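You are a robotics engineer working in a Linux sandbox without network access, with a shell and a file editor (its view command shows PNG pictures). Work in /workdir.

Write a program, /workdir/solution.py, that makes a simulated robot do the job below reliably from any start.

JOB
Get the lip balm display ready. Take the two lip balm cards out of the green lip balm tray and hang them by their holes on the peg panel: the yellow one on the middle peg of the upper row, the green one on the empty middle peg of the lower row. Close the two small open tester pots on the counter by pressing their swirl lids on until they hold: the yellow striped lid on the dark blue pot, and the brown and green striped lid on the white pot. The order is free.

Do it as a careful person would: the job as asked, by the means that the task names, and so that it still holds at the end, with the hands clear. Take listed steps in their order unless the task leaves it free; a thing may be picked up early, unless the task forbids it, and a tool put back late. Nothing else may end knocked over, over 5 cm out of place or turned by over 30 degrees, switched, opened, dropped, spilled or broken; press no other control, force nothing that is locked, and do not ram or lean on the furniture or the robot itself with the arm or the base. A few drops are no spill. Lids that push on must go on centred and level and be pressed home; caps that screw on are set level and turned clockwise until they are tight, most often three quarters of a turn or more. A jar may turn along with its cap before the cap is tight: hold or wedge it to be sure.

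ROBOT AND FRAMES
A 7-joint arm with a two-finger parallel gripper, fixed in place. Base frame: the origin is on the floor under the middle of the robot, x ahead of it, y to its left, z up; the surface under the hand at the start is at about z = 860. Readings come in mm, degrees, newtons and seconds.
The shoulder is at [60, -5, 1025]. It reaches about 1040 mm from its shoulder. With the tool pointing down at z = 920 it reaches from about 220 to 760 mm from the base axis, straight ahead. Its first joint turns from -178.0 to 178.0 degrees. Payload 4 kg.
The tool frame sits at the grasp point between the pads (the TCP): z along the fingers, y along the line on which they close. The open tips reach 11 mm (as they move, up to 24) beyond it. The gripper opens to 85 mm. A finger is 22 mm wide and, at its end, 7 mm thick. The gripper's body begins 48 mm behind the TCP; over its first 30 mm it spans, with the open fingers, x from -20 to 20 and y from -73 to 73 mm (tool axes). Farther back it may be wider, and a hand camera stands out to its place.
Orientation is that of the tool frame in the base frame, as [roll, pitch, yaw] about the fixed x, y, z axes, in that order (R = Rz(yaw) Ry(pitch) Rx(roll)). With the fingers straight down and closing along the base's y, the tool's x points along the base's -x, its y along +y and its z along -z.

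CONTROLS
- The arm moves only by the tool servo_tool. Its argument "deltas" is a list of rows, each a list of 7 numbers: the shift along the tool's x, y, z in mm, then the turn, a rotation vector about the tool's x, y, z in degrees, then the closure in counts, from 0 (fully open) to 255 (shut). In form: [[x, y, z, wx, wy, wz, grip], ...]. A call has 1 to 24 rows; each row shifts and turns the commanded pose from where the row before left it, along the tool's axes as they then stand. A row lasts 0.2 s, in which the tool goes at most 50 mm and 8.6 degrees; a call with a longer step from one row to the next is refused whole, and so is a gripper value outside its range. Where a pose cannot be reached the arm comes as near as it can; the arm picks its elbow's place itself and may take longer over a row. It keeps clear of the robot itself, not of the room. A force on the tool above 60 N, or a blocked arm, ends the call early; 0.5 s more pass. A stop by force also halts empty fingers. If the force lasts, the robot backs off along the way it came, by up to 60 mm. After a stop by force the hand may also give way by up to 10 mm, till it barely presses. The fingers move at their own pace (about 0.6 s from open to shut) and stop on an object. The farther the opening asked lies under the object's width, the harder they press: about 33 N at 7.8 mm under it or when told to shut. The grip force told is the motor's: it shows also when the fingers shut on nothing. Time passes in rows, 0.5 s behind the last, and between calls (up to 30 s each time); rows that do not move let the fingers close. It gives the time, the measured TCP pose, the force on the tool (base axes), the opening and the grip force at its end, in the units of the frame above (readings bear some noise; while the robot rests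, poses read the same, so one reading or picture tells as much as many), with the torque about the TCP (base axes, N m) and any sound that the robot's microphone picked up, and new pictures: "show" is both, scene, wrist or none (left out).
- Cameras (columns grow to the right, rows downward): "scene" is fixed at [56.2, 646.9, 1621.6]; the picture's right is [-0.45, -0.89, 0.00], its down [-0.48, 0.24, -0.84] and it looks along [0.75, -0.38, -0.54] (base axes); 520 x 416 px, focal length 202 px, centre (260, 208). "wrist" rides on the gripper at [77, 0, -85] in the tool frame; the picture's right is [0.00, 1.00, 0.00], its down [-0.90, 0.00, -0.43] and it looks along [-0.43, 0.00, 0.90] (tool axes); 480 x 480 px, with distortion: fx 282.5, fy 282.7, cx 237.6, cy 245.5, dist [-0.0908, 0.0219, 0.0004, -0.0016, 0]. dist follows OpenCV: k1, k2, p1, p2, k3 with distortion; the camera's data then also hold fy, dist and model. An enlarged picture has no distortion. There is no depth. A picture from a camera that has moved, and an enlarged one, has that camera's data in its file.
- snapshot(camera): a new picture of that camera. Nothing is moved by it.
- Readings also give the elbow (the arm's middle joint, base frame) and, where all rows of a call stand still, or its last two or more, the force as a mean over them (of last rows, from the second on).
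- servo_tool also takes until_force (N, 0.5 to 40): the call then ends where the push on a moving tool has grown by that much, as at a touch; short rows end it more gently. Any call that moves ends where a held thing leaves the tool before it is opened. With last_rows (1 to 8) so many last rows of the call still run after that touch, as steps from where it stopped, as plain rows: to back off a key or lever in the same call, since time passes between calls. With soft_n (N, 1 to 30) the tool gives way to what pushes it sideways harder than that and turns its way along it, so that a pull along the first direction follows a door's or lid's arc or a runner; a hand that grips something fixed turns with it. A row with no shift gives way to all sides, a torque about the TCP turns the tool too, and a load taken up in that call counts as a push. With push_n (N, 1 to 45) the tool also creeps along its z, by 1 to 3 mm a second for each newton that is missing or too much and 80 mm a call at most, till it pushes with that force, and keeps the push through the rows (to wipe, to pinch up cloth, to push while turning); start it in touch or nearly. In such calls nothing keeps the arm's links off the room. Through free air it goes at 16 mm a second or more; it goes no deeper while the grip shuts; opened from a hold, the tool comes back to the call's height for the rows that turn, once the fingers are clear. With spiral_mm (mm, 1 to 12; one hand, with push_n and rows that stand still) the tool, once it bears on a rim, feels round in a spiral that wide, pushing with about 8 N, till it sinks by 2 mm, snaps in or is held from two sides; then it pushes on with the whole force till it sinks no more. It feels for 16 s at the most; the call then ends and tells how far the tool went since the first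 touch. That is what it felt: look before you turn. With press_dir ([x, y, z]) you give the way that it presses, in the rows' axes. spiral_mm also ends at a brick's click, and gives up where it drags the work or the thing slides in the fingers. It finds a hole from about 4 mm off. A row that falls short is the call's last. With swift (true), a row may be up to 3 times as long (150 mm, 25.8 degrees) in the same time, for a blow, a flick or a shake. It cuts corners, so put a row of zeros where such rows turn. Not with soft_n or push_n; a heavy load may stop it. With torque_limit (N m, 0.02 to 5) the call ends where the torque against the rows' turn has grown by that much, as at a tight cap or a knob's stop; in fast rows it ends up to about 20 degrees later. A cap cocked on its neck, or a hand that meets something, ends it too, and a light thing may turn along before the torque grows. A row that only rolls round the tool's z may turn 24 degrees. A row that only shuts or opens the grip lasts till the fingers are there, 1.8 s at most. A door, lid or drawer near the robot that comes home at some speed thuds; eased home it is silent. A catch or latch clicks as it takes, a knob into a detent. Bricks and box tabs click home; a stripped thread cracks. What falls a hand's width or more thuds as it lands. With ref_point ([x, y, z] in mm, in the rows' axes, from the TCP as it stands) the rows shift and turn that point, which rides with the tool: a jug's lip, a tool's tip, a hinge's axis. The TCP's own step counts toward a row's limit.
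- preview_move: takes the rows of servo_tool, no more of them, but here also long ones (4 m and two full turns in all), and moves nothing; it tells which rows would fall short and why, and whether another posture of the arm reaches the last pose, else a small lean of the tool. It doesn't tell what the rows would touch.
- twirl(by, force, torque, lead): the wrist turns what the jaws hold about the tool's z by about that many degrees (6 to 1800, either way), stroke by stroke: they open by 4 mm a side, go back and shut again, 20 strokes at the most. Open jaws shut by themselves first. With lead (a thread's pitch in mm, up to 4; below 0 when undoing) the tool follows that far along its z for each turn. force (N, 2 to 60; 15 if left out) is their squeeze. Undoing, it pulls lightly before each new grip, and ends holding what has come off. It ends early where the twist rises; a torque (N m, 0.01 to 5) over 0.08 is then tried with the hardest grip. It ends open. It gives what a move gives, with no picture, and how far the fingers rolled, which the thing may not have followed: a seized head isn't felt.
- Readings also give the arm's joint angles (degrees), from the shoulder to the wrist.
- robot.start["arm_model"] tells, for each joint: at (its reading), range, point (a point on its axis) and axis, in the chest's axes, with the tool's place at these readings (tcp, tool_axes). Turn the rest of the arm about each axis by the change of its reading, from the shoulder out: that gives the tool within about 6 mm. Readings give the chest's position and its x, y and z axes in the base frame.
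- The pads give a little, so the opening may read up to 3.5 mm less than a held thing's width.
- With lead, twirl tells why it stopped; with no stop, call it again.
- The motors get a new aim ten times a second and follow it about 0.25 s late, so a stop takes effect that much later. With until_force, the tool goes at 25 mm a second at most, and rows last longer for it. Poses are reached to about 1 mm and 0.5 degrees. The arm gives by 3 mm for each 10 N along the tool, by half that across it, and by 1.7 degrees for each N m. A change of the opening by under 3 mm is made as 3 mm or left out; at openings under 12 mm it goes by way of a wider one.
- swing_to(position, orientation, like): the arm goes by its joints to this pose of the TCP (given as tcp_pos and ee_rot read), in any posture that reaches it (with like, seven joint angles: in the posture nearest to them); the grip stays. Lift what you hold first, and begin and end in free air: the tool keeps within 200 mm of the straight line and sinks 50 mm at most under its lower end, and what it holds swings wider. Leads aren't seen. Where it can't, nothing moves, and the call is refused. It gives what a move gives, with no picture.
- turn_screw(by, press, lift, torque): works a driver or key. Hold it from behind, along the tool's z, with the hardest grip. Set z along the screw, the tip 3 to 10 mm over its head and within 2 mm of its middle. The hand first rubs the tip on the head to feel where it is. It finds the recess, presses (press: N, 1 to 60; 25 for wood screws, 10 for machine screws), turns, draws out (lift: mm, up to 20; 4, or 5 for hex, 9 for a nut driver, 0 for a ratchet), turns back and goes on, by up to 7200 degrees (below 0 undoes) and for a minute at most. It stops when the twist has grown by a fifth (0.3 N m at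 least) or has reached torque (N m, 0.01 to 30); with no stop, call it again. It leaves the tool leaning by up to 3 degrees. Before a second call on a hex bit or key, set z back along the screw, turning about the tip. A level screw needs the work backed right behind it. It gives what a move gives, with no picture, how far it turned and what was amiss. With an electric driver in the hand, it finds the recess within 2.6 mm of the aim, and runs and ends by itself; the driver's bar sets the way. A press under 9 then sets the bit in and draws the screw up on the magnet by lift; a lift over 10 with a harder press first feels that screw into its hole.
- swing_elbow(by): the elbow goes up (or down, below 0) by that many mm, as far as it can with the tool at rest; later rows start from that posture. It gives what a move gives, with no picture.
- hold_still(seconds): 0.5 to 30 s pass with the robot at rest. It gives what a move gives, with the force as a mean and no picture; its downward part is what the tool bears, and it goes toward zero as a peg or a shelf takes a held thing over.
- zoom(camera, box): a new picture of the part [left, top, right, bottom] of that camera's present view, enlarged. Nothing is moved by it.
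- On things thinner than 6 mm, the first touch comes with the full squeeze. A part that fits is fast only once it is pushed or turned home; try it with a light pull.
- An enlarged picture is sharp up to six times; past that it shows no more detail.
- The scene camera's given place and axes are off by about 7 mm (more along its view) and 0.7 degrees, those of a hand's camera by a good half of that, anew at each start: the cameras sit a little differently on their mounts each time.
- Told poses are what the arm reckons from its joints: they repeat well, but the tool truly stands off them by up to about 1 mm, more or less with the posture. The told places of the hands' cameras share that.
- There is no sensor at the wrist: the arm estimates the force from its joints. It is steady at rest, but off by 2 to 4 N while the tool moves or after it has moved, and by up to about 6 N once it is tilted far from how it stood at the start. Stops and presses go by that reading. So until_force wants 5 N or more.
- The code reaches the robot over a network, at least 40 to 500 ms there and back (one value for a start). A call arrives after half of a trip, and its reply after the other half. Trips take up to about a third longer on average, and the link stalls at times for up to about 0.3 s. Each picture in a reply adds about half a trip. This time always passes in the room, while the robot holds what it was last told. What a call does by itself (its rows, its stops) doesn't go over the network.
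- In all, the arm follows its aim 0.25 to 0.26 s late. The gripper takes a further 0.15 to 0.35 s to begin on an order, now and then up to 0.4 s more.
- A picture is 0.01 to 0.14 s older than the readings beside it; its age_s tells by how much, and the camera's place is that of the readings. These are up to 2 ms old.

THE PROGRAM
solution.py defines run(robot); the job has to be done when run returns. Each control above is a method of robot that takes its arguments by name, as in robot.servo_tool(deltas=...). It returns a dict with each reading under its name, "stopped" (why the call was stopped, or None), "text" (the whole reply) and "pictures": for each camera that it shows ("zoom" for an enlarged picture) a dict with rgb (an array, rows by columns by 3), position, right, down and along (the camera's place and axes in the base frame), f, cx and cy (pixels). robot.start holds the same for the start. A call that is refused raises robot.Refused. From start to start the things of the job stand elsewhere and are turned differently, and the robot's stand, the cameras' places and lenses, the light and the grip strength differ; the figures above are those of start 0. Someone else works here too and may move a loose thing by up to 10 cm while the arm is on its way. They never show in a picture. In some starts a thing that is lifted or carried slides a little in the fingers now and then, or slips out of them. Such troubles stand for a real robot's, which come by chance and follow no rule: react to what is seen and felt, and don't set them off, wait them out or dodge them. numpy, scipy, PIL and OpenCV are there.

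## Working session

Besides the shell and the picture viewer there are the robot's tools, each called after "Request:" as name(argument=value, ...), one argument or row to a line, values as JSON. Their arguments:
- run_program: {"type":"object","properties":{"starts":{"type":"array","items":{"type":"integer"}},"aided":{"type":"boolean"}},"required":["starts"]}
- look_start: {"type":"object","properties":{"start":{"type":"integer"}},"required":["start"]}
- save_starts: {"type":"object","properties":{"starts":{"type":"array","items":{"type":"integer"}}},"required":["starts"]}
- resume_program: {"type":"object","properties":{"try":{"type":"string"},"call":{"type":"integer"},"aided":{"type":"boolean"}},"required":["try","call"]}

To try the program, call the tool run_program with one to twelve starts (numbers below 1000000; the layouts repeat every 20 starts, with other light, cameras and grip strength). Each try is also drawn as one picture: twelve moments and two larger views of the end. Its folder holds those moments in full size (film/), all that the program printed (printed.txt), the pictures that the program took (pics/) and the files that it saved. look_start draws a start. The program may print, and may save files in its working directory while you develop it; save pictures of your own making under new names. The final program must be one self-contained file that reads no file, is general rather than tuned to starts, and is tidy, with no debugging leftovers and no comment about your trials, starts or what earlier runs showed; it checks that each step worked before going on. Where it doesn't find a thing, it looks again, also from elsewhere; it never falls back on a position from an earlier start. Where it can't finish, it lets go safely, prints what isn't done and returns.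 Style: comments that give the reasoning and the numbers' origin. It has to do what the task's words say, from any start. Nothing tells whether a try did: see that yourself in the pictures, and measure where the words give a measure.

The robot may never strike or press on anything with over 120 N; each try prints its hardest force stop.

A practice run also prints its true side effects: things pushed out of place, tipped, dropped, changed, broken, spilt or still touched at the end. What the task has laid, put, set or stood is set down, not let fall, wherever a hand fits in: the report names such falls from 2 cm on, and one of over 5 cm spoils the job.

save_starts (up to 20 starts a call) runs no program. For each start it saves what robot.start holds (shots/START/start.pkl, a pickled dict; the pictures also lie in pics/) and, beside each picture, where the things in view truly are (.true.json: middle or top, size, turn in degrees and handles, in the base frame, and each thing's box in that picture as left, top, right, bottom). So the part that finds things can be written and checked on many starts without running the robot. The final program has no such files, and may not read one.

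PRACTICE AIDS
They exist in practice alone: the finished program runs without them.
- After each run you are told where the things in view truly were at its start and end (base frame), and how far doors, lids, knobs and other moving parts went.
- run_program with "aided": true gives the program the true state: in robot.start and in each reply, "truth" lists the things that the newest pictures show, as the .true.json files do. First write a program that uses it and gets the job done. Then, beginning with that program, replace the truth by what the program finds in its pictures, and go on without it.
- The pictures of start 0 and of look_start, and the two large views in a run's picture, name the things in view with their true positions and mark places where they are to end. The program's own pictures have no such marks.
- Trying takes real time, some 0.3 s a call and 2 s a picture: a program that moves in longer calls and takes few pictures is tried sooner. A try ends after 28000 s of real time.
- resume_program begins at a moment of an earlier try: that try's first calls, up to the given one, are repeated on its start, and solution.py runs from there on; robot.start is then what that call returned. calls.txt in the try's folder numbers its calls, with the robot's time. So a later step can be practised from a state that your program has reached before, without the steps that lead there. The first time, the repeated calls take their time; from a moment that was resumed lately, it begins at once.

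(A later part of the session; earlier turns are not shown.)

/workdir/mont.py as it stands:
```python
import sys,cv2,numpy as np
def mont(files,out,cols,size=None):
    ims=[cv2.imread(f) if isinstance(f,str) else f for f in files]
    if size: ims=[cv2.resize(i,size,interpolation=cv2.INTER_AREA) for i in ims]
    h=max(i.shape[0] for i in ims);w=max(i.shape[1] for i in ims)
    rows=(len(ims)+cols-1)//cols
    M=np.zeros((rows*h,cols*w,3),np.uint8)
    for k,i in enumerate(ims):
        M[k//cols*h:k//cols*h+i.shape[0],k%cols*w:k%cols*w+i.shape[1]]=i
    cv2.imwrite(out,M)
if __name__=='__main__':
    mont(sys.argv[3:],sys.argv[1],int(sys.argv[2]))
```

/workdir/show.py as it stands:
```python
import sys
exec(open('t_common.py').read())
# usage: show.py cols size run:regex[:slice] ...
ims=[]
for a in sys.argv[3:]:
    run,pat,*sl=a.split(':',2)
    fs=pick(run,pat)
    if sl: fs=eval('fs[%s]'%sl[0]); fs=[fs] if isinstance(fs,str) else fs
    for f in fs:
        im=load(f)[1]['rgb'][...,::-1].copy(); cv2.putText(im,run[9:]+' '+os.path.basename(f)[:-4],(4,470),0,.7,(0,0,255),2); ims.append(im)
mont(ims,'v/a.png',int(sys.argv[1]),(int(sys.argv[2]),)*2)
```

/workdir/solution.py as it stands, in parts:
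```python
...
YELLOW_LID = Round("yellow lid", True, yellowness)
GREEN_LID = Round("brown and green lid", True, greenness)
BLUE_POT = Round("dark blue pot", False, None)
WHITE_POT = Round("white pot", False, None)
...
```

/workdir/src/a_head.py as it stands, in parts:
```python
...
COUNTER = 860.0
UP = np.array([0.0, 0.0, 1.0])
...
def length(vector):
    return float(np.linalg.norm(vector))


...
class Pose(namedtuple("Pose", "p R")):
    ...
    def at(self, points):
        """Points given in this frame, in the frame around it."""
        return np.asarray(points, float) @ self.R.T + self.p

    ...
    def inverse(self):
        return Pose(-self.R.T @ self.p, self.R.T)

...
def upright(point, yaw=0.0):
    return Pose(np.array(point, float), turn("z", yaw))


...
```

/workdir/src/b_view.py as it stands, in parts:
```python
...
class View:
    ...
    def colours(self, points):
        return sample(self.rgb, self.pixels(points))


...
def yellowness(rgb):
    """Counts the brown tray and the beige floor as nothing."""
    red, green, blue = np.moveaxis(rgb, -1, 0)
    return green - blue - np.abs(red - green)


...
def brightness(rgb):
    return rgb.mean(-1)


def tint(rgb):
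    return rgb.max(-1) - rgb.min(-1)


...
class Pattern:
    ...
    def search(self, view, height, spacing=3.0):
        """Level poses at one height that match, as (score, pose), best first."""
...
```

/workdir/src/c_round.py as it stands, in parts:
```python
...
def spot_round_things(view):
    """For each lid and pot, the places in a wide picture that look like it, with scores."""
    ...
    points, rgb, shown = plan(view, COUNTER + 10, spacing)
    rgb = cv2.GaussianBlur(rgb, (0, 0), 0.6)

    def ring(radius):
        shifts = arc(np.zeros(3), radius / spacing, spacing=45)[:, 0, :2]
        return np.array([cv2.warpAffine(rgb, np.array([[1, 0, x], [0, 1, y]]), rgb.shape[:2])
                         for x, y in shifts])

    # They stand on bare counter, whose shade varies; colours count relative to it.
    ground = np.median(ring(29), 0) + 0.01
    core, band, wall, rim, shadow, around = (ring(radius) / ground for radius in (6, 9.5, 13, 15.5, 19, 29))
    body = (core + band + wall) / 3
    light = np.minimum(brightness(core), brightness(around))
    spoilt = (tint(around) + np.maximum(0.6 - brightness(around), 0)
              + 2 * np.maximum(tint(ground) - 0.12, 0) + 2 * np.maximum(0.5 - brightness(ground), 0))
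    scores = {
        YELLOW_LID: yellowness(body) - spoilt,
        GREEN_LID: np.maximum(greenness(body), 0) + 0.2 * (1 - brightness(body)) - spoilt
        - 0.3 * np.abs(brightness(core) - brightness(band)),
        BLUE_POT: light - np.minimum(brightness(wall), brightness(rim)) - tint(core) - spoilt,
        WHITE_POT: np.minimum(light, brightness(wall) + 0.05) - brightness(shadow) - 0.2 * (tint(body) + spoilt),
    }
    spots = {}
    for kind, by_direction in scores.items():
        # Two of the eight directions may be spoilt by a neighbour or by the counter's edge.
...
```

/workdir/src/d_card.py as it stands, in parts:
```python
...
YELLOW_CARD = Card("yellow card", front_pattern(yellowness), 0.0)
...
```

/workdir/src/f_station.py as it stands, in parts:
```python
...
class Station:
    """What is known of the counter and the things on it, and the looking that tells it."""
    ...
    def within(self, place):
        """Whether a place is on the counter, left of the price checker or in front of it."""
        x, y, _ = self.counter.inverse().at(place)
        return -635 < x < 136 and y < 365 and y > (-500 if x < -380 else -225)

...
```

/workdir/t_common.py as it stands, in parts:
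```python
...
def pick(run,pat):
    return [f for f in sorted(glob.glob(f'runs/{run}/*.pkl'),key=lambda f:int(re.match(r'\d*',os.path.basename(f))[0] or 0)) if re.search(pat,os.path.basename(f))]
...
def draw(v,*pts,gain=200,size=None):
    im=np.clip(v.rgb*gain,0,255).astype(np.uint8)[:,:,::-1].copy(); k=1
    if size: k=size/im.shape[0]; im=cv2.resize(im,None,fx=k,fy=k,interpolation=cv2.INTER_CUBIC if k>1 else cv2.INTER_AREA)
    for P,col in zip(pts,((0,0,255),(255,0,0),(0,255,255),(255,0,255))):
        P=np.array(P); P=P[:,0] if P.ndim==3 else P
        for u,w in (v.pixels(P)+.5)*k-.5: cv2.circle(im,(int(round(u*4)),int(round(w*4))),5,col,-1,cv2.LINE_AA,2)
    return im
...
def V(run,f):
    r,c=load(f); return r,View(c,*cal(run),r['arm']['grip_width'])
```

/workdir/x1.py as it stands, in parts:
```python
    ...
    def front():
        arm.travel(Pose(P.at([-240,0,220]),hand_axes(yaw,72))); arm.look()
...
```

```bash
cd /workdir && cat > t13.py <<'EOF'
exec(open('t_common.py').read())
N={YELLOW_LID:'lemon swirl lid',GREEN_LID:'mint swirl lid',BLUE_POT:'lemon lip balm tester',WHITE_POT:'mint lip balm tester'}
ims=[]
for run in ['020_start24','020_start6','027_start100','027_start107','027_start103','028_start3']:
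    rv=[V(run,f) for f in pick(run,'survey')[:3]]; T={t['name']:t for r,v in rv for t in r['truth'] if not(t['name'].endswith('lip balm') and t['centre'][2]>1000)}
    pg=T['upper middle peg']; st=Station.__new__(Station); st.views=[v for r,v in rv]
    st.counter=upright([*pg['top'][:2],COUNTER],pg['yaw']+90)*upright([-68,0,0])
    S=[spot_round_things(v) for v in st.views]
    for k,n in N.items():
        c=sorted([(round(s,2),bool(length((p-T[n]['centre'])[:2])<15),st.counter.inverse().at(p)[:2].round().tolist()) for sp in S for s,p in sp[k] if st.within(p)],reverse=True)[:6]
        print(run,k.name,c)
    if len(ims)<9:
      for v,sp in zip(st.views,S):
        ims.append(draw(v,*[[p+10*UP for s,p in sp[k] if s>.12 and st.within(p)] or [[0,0,0]] for k in N]))
mont(ims,'v/a.png',3,(480,480))
EOF
python t13.py
```

```text
020_start24 yellow lid [(0.33, False, [-92.0, -163.0]), (0.19, False, [-90.0, -178.0]), (0.13, True, [-499.0, 219.0]), (0.13, False, [-92.0, -20.0]), (0.07, False, [-490.0, -154.0]), (0.06, False, [-488.0, -157.0])]
020_start24 brown and green lid [(0.21, False, [-231.0, 109.0]), (0.19, True, [-490.0, -158.0]), (0.18, True, [-490.0, -155.0]), (0.17, False, [-307.0, 213.0]), (0.15, False, [-228.0, 108.0]), (0.14, False, [-307.0, 161.0])]
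020_start24 dark blue pot [(0.49, True, [-403.0, 95.0]), (0.43, True, [-400.0, 94.0]), (0.09, False, [-448.0, 24.0]), (0.06, False, [-495.0, 219.0])]
020_start24 white pot [(0.09, False, [64.0, -219.0]), (0.07, True, [-454.0, 30.0])]
020_start6 yellow lid [(0.34, False, [-198.0, -30.0]), (0.2, False, [-197.0, -22.0]), (0.15, True, [-487.0, 212.0]), (0.15, True, [-494.0, 222.0]), (0.14, False, [-195.0, -180.0]), (0.14, False, [-292.0, 150.0])]
020_start6 brown and green lid [(0.22, False, [-331.0, 106.0]), (0.17, True, [-487.0, -160.0]), (0.16, False, [-345.0, 40.0]), (0.13, False, [-279.0, -72.0]), (0.09, False, [-335.0, 58.0]), (0.06, False, [-378.0, 106.0])]
020_start6 dark blue pot [(0.41, True, [-608.0, 206.0]), (0.08, False, [-488.0, 222.0]), (0.07, False, [-370.0, 76.0])]
020_start6 white pot [(0.06, True, [-451.0, -22.0]), (0.03, False, [-367.0, 76.0]), (0.03, False, [-396.0, 76.0])]
027_start100 yellow lid [(0.32, False, [-166.0, 16.0]), (0.2, False, [-163.0, 28.0]), (0.17, False, [-163.0, -126.0]), (0.15, True, [-485.0, 212.0]), (0.13, True, [-496.0, 218.0]), (0.1, False, [-179.0, -119.0])]
027_start100 brown and green lid [(0.2, True, [-493.0, -162.0]), (0.19, False, [-251.0, -29.0]), (0.16, True, [-491.0, -159.0]), (0.15, False, [-299.0, 150.0]), (0.13, False, [-297.0, 86.0]), (0.12, False, [-303.0, 104.0])]
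027_start100 dark blue pot [(0.52, True, [-454.0, 150.0]), (0.21, True, [-453.0, 148.0]), (0.09, False, [-492.0, 218.0]), (0.06, False, [-531.0, -74.0]), (0.04, False, [-534.0, -66.0]), (0.02, False, [-362.0, 126.0])]
027_start100 white pot [(0.09, True, [-536.0, -72.0]), (0.08, True, [-537.0, -72.0])]
027_start107 yellow lid [(0.18, False, [-94.0, -174.0]), (0.16, False, [-93.0, -177.0]), (0.14, False, [-91.0, -25.0]), (0.13, True, [-492.0, 221.0]), (0.08, False, [-487.0, -161.0]), (0.07, False, [-254.0, 137.0])]
027_start107 brown and green lid [(0.25, False, [-224.0, 107.0]), (0.17, True, [-489.0, -163.0]), (0.15, True, [-492.0, -160.0]), (0.14, False, [-288.0, 205.0]), (0.13, False, [-217.0, 37.0]), (0.13, False, [-233.0, 35.0])]
027_start107 dark blue pot [(0.45, True, [-462.0, 165.0]), (0.23, True, [-465.0, 161.0]), (0.06, False, [-490.0, 217.0]), (0.03, False, [-459.0, -47.0])]
027_start107 white pot [(0.08, True, [-467.0, -45.0]), (0.04, False, [-251.0, 69.0])]
027_start103 yellow lid [(0.27, False, [-55.0, -178.0]), (0.23, False, [-57.0, -24.0]), (0.16, True, [-496.0, 220.0]), (0.15, True, [-489.0, 210.0]), (0.11, False, [-228.0, 138.0]), (0.07, False, [-485.0, -158.0])]
027_start103 brown and green lid [(0.24, False, [-200.0, 110.0]), (0.22, False, [-191.0, 40.0]), (0.21, True, [-489.0, -162.0]), (0.17, False, [-195.0, 56.0]), (0.13, False, [-262.0, 218.0]), (0.11, False, [-165.0, 42.0])]
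027_start103 dark blue pot [(0.44, True, [-544.0, 180.0]), (0.08, False, [-490.0, 220.0]), (0.07, False, [-509.0, 2.0]), (0.05, False, [-518.0, 4.0])]
027_start103 white pot [(0.1, True, [-518.0, 4.0]), (0.09, True, [-515.0, 2.0]), (0.05, False, [-253.0, 54.0])]
028_start3 yellow lid [(0.23, False, [-58.0, -178.0]), (0.22, False, [-58.0, -26.0]), (0.21, False, [-71.0, -174.0]), (0.19, True, [-488.0, 208.0]), (0.16, True, [-495.0, 215.0]), (0.1, False, [-488.0, -160.0])]
028_start3 brown and green lid [(0.21, False, [-202.0, 38.0]), (0.19, False, [-199.0, 109.0]), (0.17, True, [-490.0, -164.0]), (0.16, False, [-190.0, 102.0]), (0.11, False, [-166.0, 40.0]), (0.11, False, [-273.0, -88.0])]
028_start3 dark blue pot [(0.37, True, [-545.0, 177.0]), (0.08, False, [-489.0, 221.0]), (0.05, False, [-512.0, -4.0])]
028_start3 white pot [(0.07, True, [-518.0, 0.0]), (0.05, True, [-517.0, 1.0]), (0.05, False, [-254.0, 52.0])]
```

View /workdir/v/a.png

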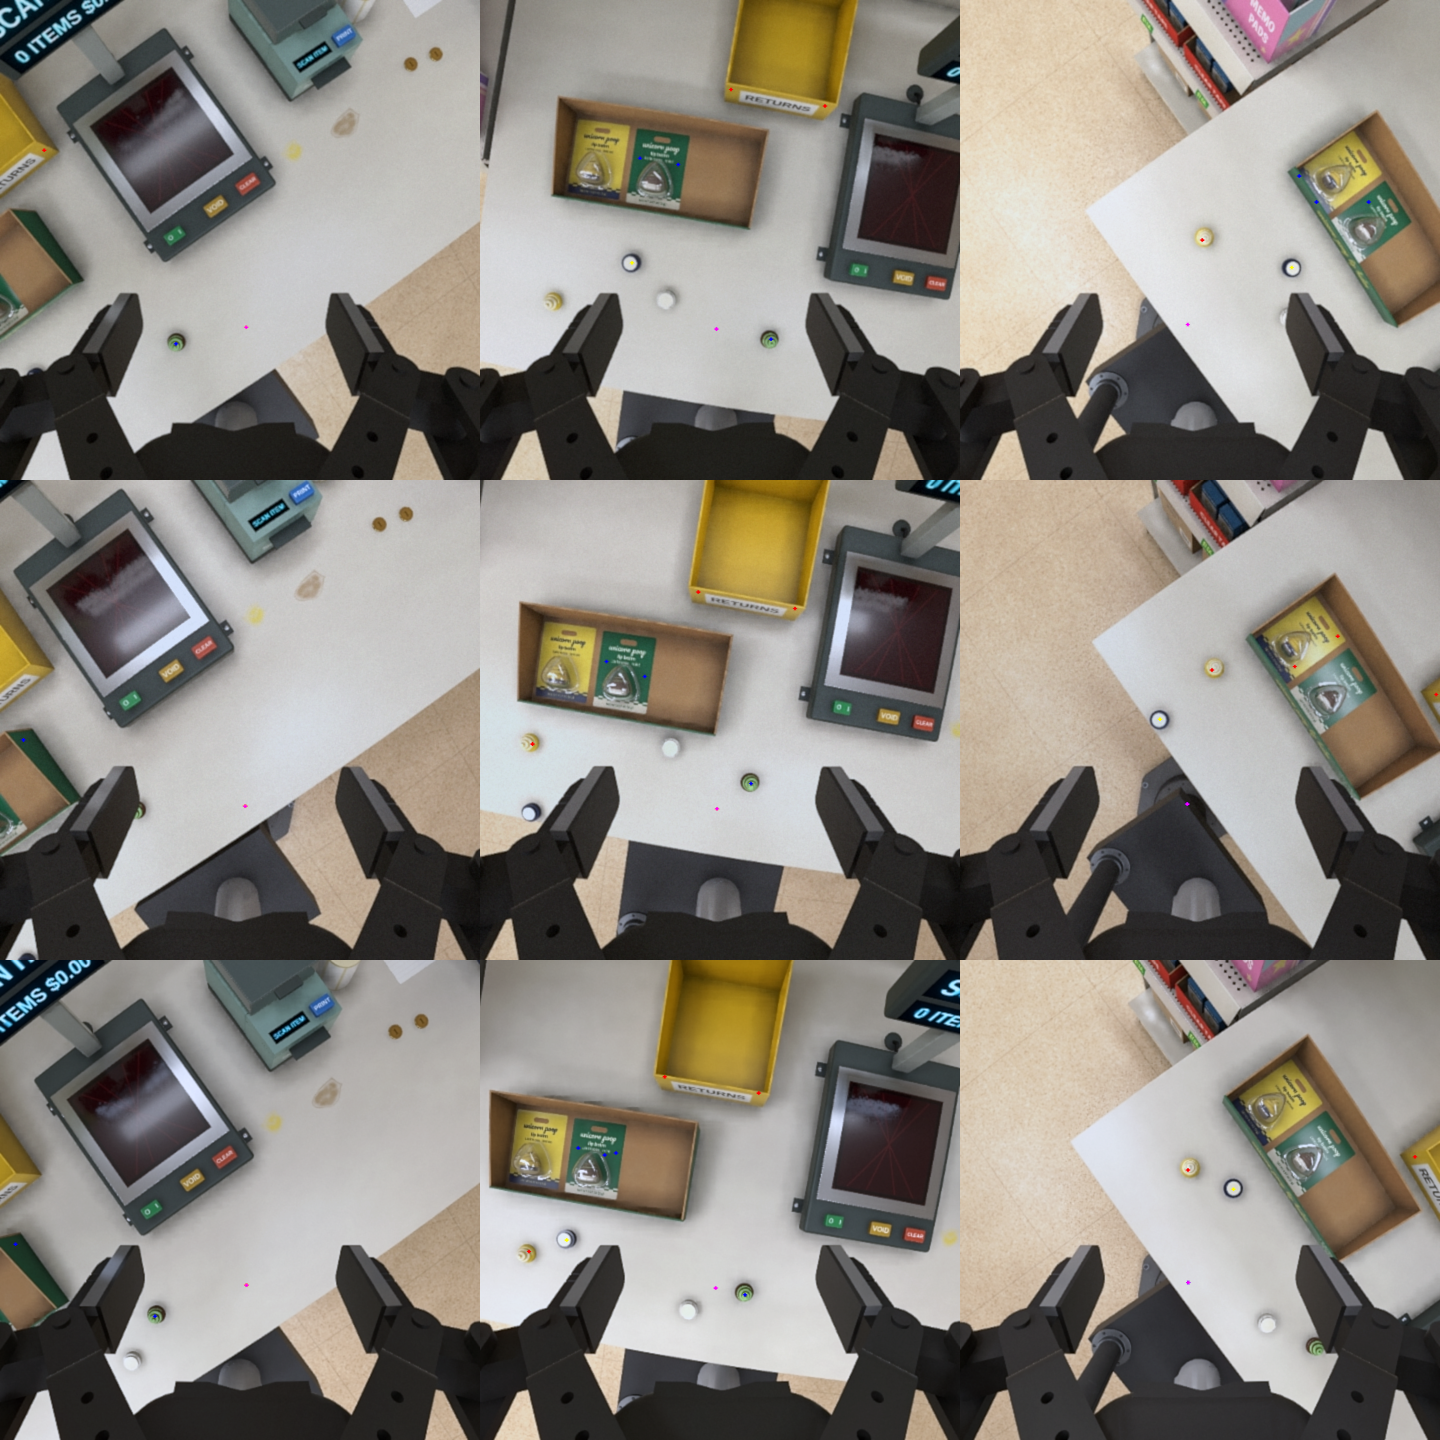

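```bash
cd /workdir && python - <<'EOF'
s=open('src/c_round.py').read()
old=s[s.index("    # They stand on bare counter"):s.index("    scores = {")]
new='''    # They stand on bare counter, whose shade and tinge vary a little; colours count relative to it.
    ground = np.maximum(np.median(ring(29), 0), 0.55)
    shade = brightness(ground)[..., None]
    ground = np.clip(ground, 0.95 * shade, 1.05 * shade)
    core, band, wall, rim, shadow, around = (ring(radius) / ground for radius in (6, 9.5, 13, 15.5, 19, 29))
    body = (core + band + wall) / 3
    light = np.minimum(brightness(core), brightness(around))
    spoilt = 2 * tint(around) + np.maximum(0.8 - brightness(around), 0)
'''
open('src/c_round.py','w').write(s.replace(old,new))
EOF
timeout 550 python t12.py
```

```text
020 20 0.20/0.30 0.15/0.06 0.58/0.09 0.08/0.03 [(3.5, 0.6), (14.3, 0.6)] 0.0
020 24 0.12/0.21 0.18/0.10 0.49/0.09 0.07/0.00 [(5.6, 0.5), (None, 0.2)] 0.0
020 25 0.17/0.23 0.19/0.07 0.42/0.06 0.08/0.03 [(2.4, 0.6), (None, 0.3)] 0.0
020 27 0.12/0.10 0.19/0.05 0.43/0.06 0.08/0.00 [(5.2, 0.4), (None, 0.5)] 0.0
020 29 0.14/0.14 0.17/0.03 0.49/0.08 0.09/0.00 [(3.1, 0.6), (6.4, 0.5)] 0.0
020 3 0.19/0.21 0.16/0.04 0.43/0.10 0.07/0.00 [(2.9, 0.3), (None, 0.5)] 0.0
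020 30 0.15/0.09 0.17/0.04 0.31/0.08 0.08/0.00 [(5.1, 0.6), (6.1, 0.5)] 0.0
020 31 0.17/0.28 0.17/0.07 0.44/0.03 0.06/0.02 [(0.2, 0.5), (None, 0.3)] 0.0
020 32 0.17/0.13 0.17/0.06 0.54/0.08 0.09/0.00 [(4.0, 0.7), (5.8, 0.5)] 0.0
020 6 0.15/0.33 0.17/0.04 0.41/0.07 0.06/0.02 [(3.2, 0.6), (None, 0.6)] 0.0
027 100 0.15/0.31 0.19/0.06 0.52/0.08 0.08/0.00 [(2.0, 0.6), (13.3, 0.5)] 0.0
027 101 0.16/0.15 0.17/0.09 0.45/0.07 0.07/0.00 [(3.6, 0.5), (5.9, 0.5)] 0.0
027 102 0.19/0.18 0.18/0.08 0.57/0.07 0.11/0.00 [(2.9, 0.7), (None, 0.3)] 0.0
027 103 0.15/0.22 0.20/0.07 0.44/0.07 0.10/0.04 [(2.9, 0.2), (None, 0.6)] 0.0
027 104 0.13/0.22 0.19/0.07 0.39/0.04 0.09/0.00 [(3.8, 0.4), (None, 0.3)] 0.0
027 105 0.19/0.30 0.17/0.05 0.56/0.07 0.10/0.03 [(3.6, 0.5), (None, 0.3)] 0.0
027 106 0.17/0.28 0.19/0.05 0.45/0.07 0.07/0.00 [(0.8, 0.5), (None, 0.4)] 0.0
027 107 0.12/0.09 0.17/0.06 0.45/0.05 0.08/0.02 [(2.6, 0.4), (None, 0.5)] 0.0
028 24 0.12/0.22 0.17/0.06 0.51/0.07 0.09/0.00 [(5.5, 0.5), (None, 0.3)] 0.0
028 27 0.12/0.10 0.18/0.05 0.40/0.05 0.08/0.00 [(5.0, 0.4), (None, 0.5)] 0.0
028 3 0.19/0.19 0.16/0.03 0.37/0.07 0.07/0.03 [(2.6, 0.3), (None, 0.6)] 0.0
028 32 0.17/0.12 0.17/0.06 0.58/0.08 0.10/0.02 [(3.7, 0.7), (5.4, 0.5)] 0.0
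028 6 0.16/0.30 0.18/0.04 0.42/0.09 0.06/0.03 [(3.1, 0.6), (None, 0.6)] 0.0
028 8 0.23/0.26 0.19/0.04 0.48/0.07 0.08/0.03 [(3.1, 0.6), (None, 0.7)] 0.0
```

```bash
cd /workdir && python - <<'EOF'
s=open('src/c_round.py').read()
s=s.replace("YELLOW_LID: yellowness(body) - spoilt,","YELLOW_LID: 0.22 - np.abs(yellowness(body) - 0.22) - spoilt,")
s=s.replace("    spoilt = 2 * tint(around) + np.maximum(0.8 - brightness(around), 0)\n","    spoilt = 2 * tint(around) + np.maximum(0.8 - brightness(around), 0)\n    spoilt += 0.1 * spoilt.mean(0)\n")
open('src/c_round.py','w').write(s)
EOF
timeout 550 python t12.py | cut -c1-50
```

```text
020 20 0.16/0.08 0.15/0.06 0.58/0.08 0.08/0.03 [(3
020 24 0.11/0.06 0.18/0.07 0.49/0.09 0.07/0.00 [(5
020 25 0.17/0.05 0.19/0.05 0.41/0.04 0.07/0.03 [(2
020 27 0.11/0.06 0.19/0.05 0.42/0.06 0.08/0.00 [(5
020 29 0.14/0.08 0.17/0.02 0.48/0.08 0.09/0.00 [(3
020 3 0.18/0.09 0.16/0.03 0.43/0.10 0.07/0.00 [(2.
020 30 0.15/0.07 0.17/0.04 0.30/0.08 0.08/0.00 [(5
020 31 0.16/0.08 0.17/0.07 0.44/0.02 0.06/0.00 [(0
020 32 0.16/0.07 0.17/0.06 0.54/0.08 0.09/0.00 [(4
020 6 0.14/0.08 0.17/0.04 0.40/0.07 0.06/0.02 [(3.
027 100 0.15/0.07 0.19/0.05 0.52/0.07 0.08/0.00 [(
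027 101 0.16/0.07 0.17/0.07 0.45/0.07 0.07/0.00 [(
027 102 0.17/0.09 0.17/0.05 0.57/0.07 0.11/0.00 [(
027 103 0.15/0.06 0.20/0.05 0.44/0.07 0.10/0.04 [(
027 104 0.13/0.06 0.19/0.00 0.39/0.04 0.09/0.00 [(
027 105 0.18/0.07 0.17/0.05 0.56/0.07 0.10/0.02 [(
027 106 0.17/0.06 0.19/0.05 0.44/0.07 0.07/0.00 [(
027 107 0.12/0.08 0.17/0.06 0.45/0.05 0.08/0.00 [(
028 24 0.12/0.06 0.17/0.03 0.51/0.07 0.09/0.00 [(5
028 27 0.12/0.05 0.18/0.05 0.40/0.05 0.08/0.00 [(5
028 3 0.17/0.09 0.16/0.02 0.36/0.07 0.06/0.03 [(2.
028 32 0.17/0.07 0.16/0.05 0.58/0.08 0.10/0.00 [(3
028 6 0.16/0.07 0.18/0.04 0.41/0.09 0.06/0.03 [(3.
028 8 0.17/0.06 0.19/0.03 0.48/0.07 0.08/0.02 [(3.
```

```bash
cd /workdir && grep -h HEARD runs/027_*/log.txt | sed 's/.*HEARD/HEARD/' | sort | uniq -c; grep -h HEARD runs/028_*/log.txt | awk '{print $2}' | sort | uniq -c; cat > t14.py <<'EOF'
exec(open('t_common.py').read())
for run in ['027_start100','027_start103','027_start106','027_start107','028_start24','028_start3']:
    r,v=V(run,pick(run,'survey')[1]); 
    c=[t for t in r['truth'] if t['name'].endswith('lip balm') and t['centre'][2]<1000]
    if run.endswith('100'): print(c); print([t for t in r['truth'] if t['name'] in('returns bin','lip balm tray')])
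    pose=max(YELLOW_CARD.front.search(v,COUNTER+4),key=lambda s:s[0])[1]
    col=np.median(v.colours(pose.at(YELLOW_CARD.front.points[YELLOW_CARD.front.weights>0])),0)
    m=(yellowness(v.rgb)>.2); m[130:]=0; m[:,:150]=0
    b=v.rgb[m]; 
    f=lambda c:(c[...,0]-c[...,1])/(c[...,1]-c[...,2])
    print(run,col,round(f(col),2),np.median(b,0),np.percentile(f(b),[5,50,95]))
EOF
python t14.py; python show.py 3 480 027_start100:pick:0:2 027_start100:slot_seen:0:1
```

```text
     16 HEARD snap 
      8 push
      1 thread
[{'name': 'lemon lip balm', 'centre': [490.0, 385.0, 880.0], 'size': [90.0, 125.0, 33.0], 'yaw': -89.0, 'tilt': 0, 'foot_top_z': [863.0, 896.0]}, {'name': 'mint lip balm', 'centre': [490.0, 283.0, 880.0], 'size': [90.0, 125.0, 33.0], 'yaw': -89.0, 'tilt': 0, 'foot_top_z': [863.0, 896.0]}]
[{'name': 'lip balm tray', 'centre': [490.0, 278.0, 890.0], 'size': [320.0, 150.0, 60.0], 'yaw': -90.0, 'tilt': 0, 'foot_top_z': [860.0, 920.0]}, {'name': 'returns bin', 'centre': [720.0, 108.0, 902.0], 'size': [170.0, 200.0, 85.0], 'yaw': -90.0, 'tilt': 0, 'foot_top_z': [860.0, 945.0]}]
027_start100 [0.85 0.78 0.39] 0.2 [0.77 0.61 0.14] [0.3  0.35 0.41]
027_start103 [0.85 0.76 0.33] 0.2 [0.8  0.65 0.17] [0.28 0.32 0.38]
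027_start106 [0.74 0.68 0.32] 0.17 [0.78 0.63 0.19] [0.3  0.34 0.4 ]
027_start107 [0.75 0.66 0.3 ] 0.26 [0.75 0.6  0.15] [0.3  0.34 0.4 ]
028_start24 [0.8  0.72 0.3 ] 0.19 [0.76 0.61 0.15] [0.28 0.32 0.38]
028_start3 [0.83 0.74 0.31] 0.22 [0.82 0.68 0.17] [0.27 0.31 0.38]
```

View /workdir/v/a.png

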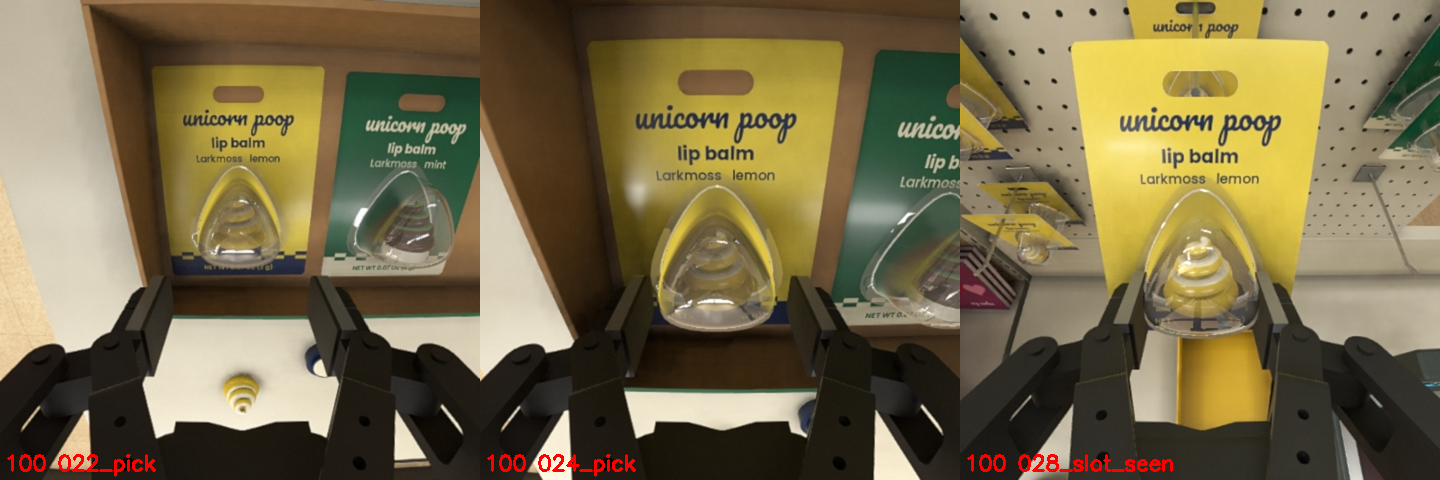

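```bash
cd /workdir && cat > t14.py <<'EOF'
exec(open('t_common.py').read())
for run in sorted(map(os.path.basename,glob.glob('runs/02[78]_*'))):
    out=[]
    for f in [pick(run,'survey')[1]]+pick(run,'look_down')[:1]+pick(run,'pick')[:1]:
        r,v=V(run,f)
        s=YELLOW_CARD.front.search(v,COUNTER+4)
        if not s: continue
        pose=max(s,key=lambda s:s[0])[1]
        c=v.colours(pose.at(YELLOW_CARD.front.points[YELLOW_CARD.front.weights>0]))
        out.append(np.percentile(c[:,2]/c[:,0],[15,50])); 
        out.append(np.percentile((c[:,0]-c[:,1])/c[:,0],[50,85])); 
    r,v=V(run,pick(run,'survey')[1])
    m=(yellowness(v.rgb)>.1); m[130:]=0; m[:,:190]=0
    b=v.rgb[m]; 
    print(run[9:],*out,'bin',np.percentile(b[:,2]/b[:,0],[50,85]),np.percentile((b[:,0]-b[:,1])/b[:,0],[15,50]))
EOF
python t14.py
```

```text
100 [0.36 0.46] [0.09 0.11] [0.36 0.38] [0.1  0.12] [0.32 0.39] [0.09 0.13] bin [0.18 0.32] [0.17 0.21]
101 [0.36 0.44] [0.1  0.11] [0.35 0.38] [0.1  0.12] [0.33 0.39] [0.1  0.14] bin [0.21 0.35] [0.17 0.21]
102 [0.34 0.38] [0.09 0.12] [0.34 0.36] [0.11 0.13] [0.31 0.38] [0.1  0.13] bin [0.44 0.76] [-0.38  0.11]
103 [0.35 0.38] [0.1  0.11] [0.35 0.37] [0.11 0.13] [0.35 0.39] [0.11 0.13] bin [0.21 0.38] [0.16 0.19]
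104 [0.35 0.38] [0.11 0.12] [0.35 0.37] [0.11 0.12] [0.35 0.38] [0.11 0.13] bin [0.18 0.3 ] [0.18 0.22]
105 [0.35 0.4 ] [0.1  0.12] [0.36 0.37] [0.11 0.14] [0.32 0.37] [0.12 0.14] bin [0.19 0.27] [0.19 0.21]
106 [0.39 0.42] [0.09 0.11] [0.36 0.38] [0.1  0.12] [0.34 0.39] [0.09 0.13] bin [0.25 0.38] [0.16 0.19]
107 [0.37 0.42] [0.11 0.12] [0.36 0.38] [0.11 0.14] [0.34 0.39] [0.11 0.14] bin [0.2  0.27] [0.18 0.2 ]
24 [0.34 0.38] [0.1  0.11] [0.35 0.38] [0.1  0.12] [0.34 0.39] [0.09 0.13] bin [0.2  0.28] [0.17 0.19]
27 [0.37 0.41] [0.1  0.11] [0.35 0.37] [0.1  0.13] [0.34 0.39] [0.1  0.13] bin [0.19 0.28] [0.17 0.21]
3 [0.34 0.37] [0.11 0.12] [0.34 0.37] [0.11 0.12] [0.33 0.38] [0.1  0.12] bin [0.21 0.38] [0.15 0.18]
32 [0.43 0.5 ] [0.09 0.11] [0.35 0.39] [0.11 0.14] [0.37 0.41] [0.09 0.13] bin [0.74 0.81] [-0.41 -0.23]
6 [0.37 0.4 ] [0.1  0.12] [0.35 0.38] [0.11 0.13] [0.37 0.39] [0.1  0.13] bin [0.27 0.39] [0.16 0.19]
8 [0.37 0.4 ] [0.09 0.11] [0.37 0.39] [0.1  0.12] [0.38 0.41] [0.09 0.12] bin [0.4  0.49] [0.07 0.09]
```

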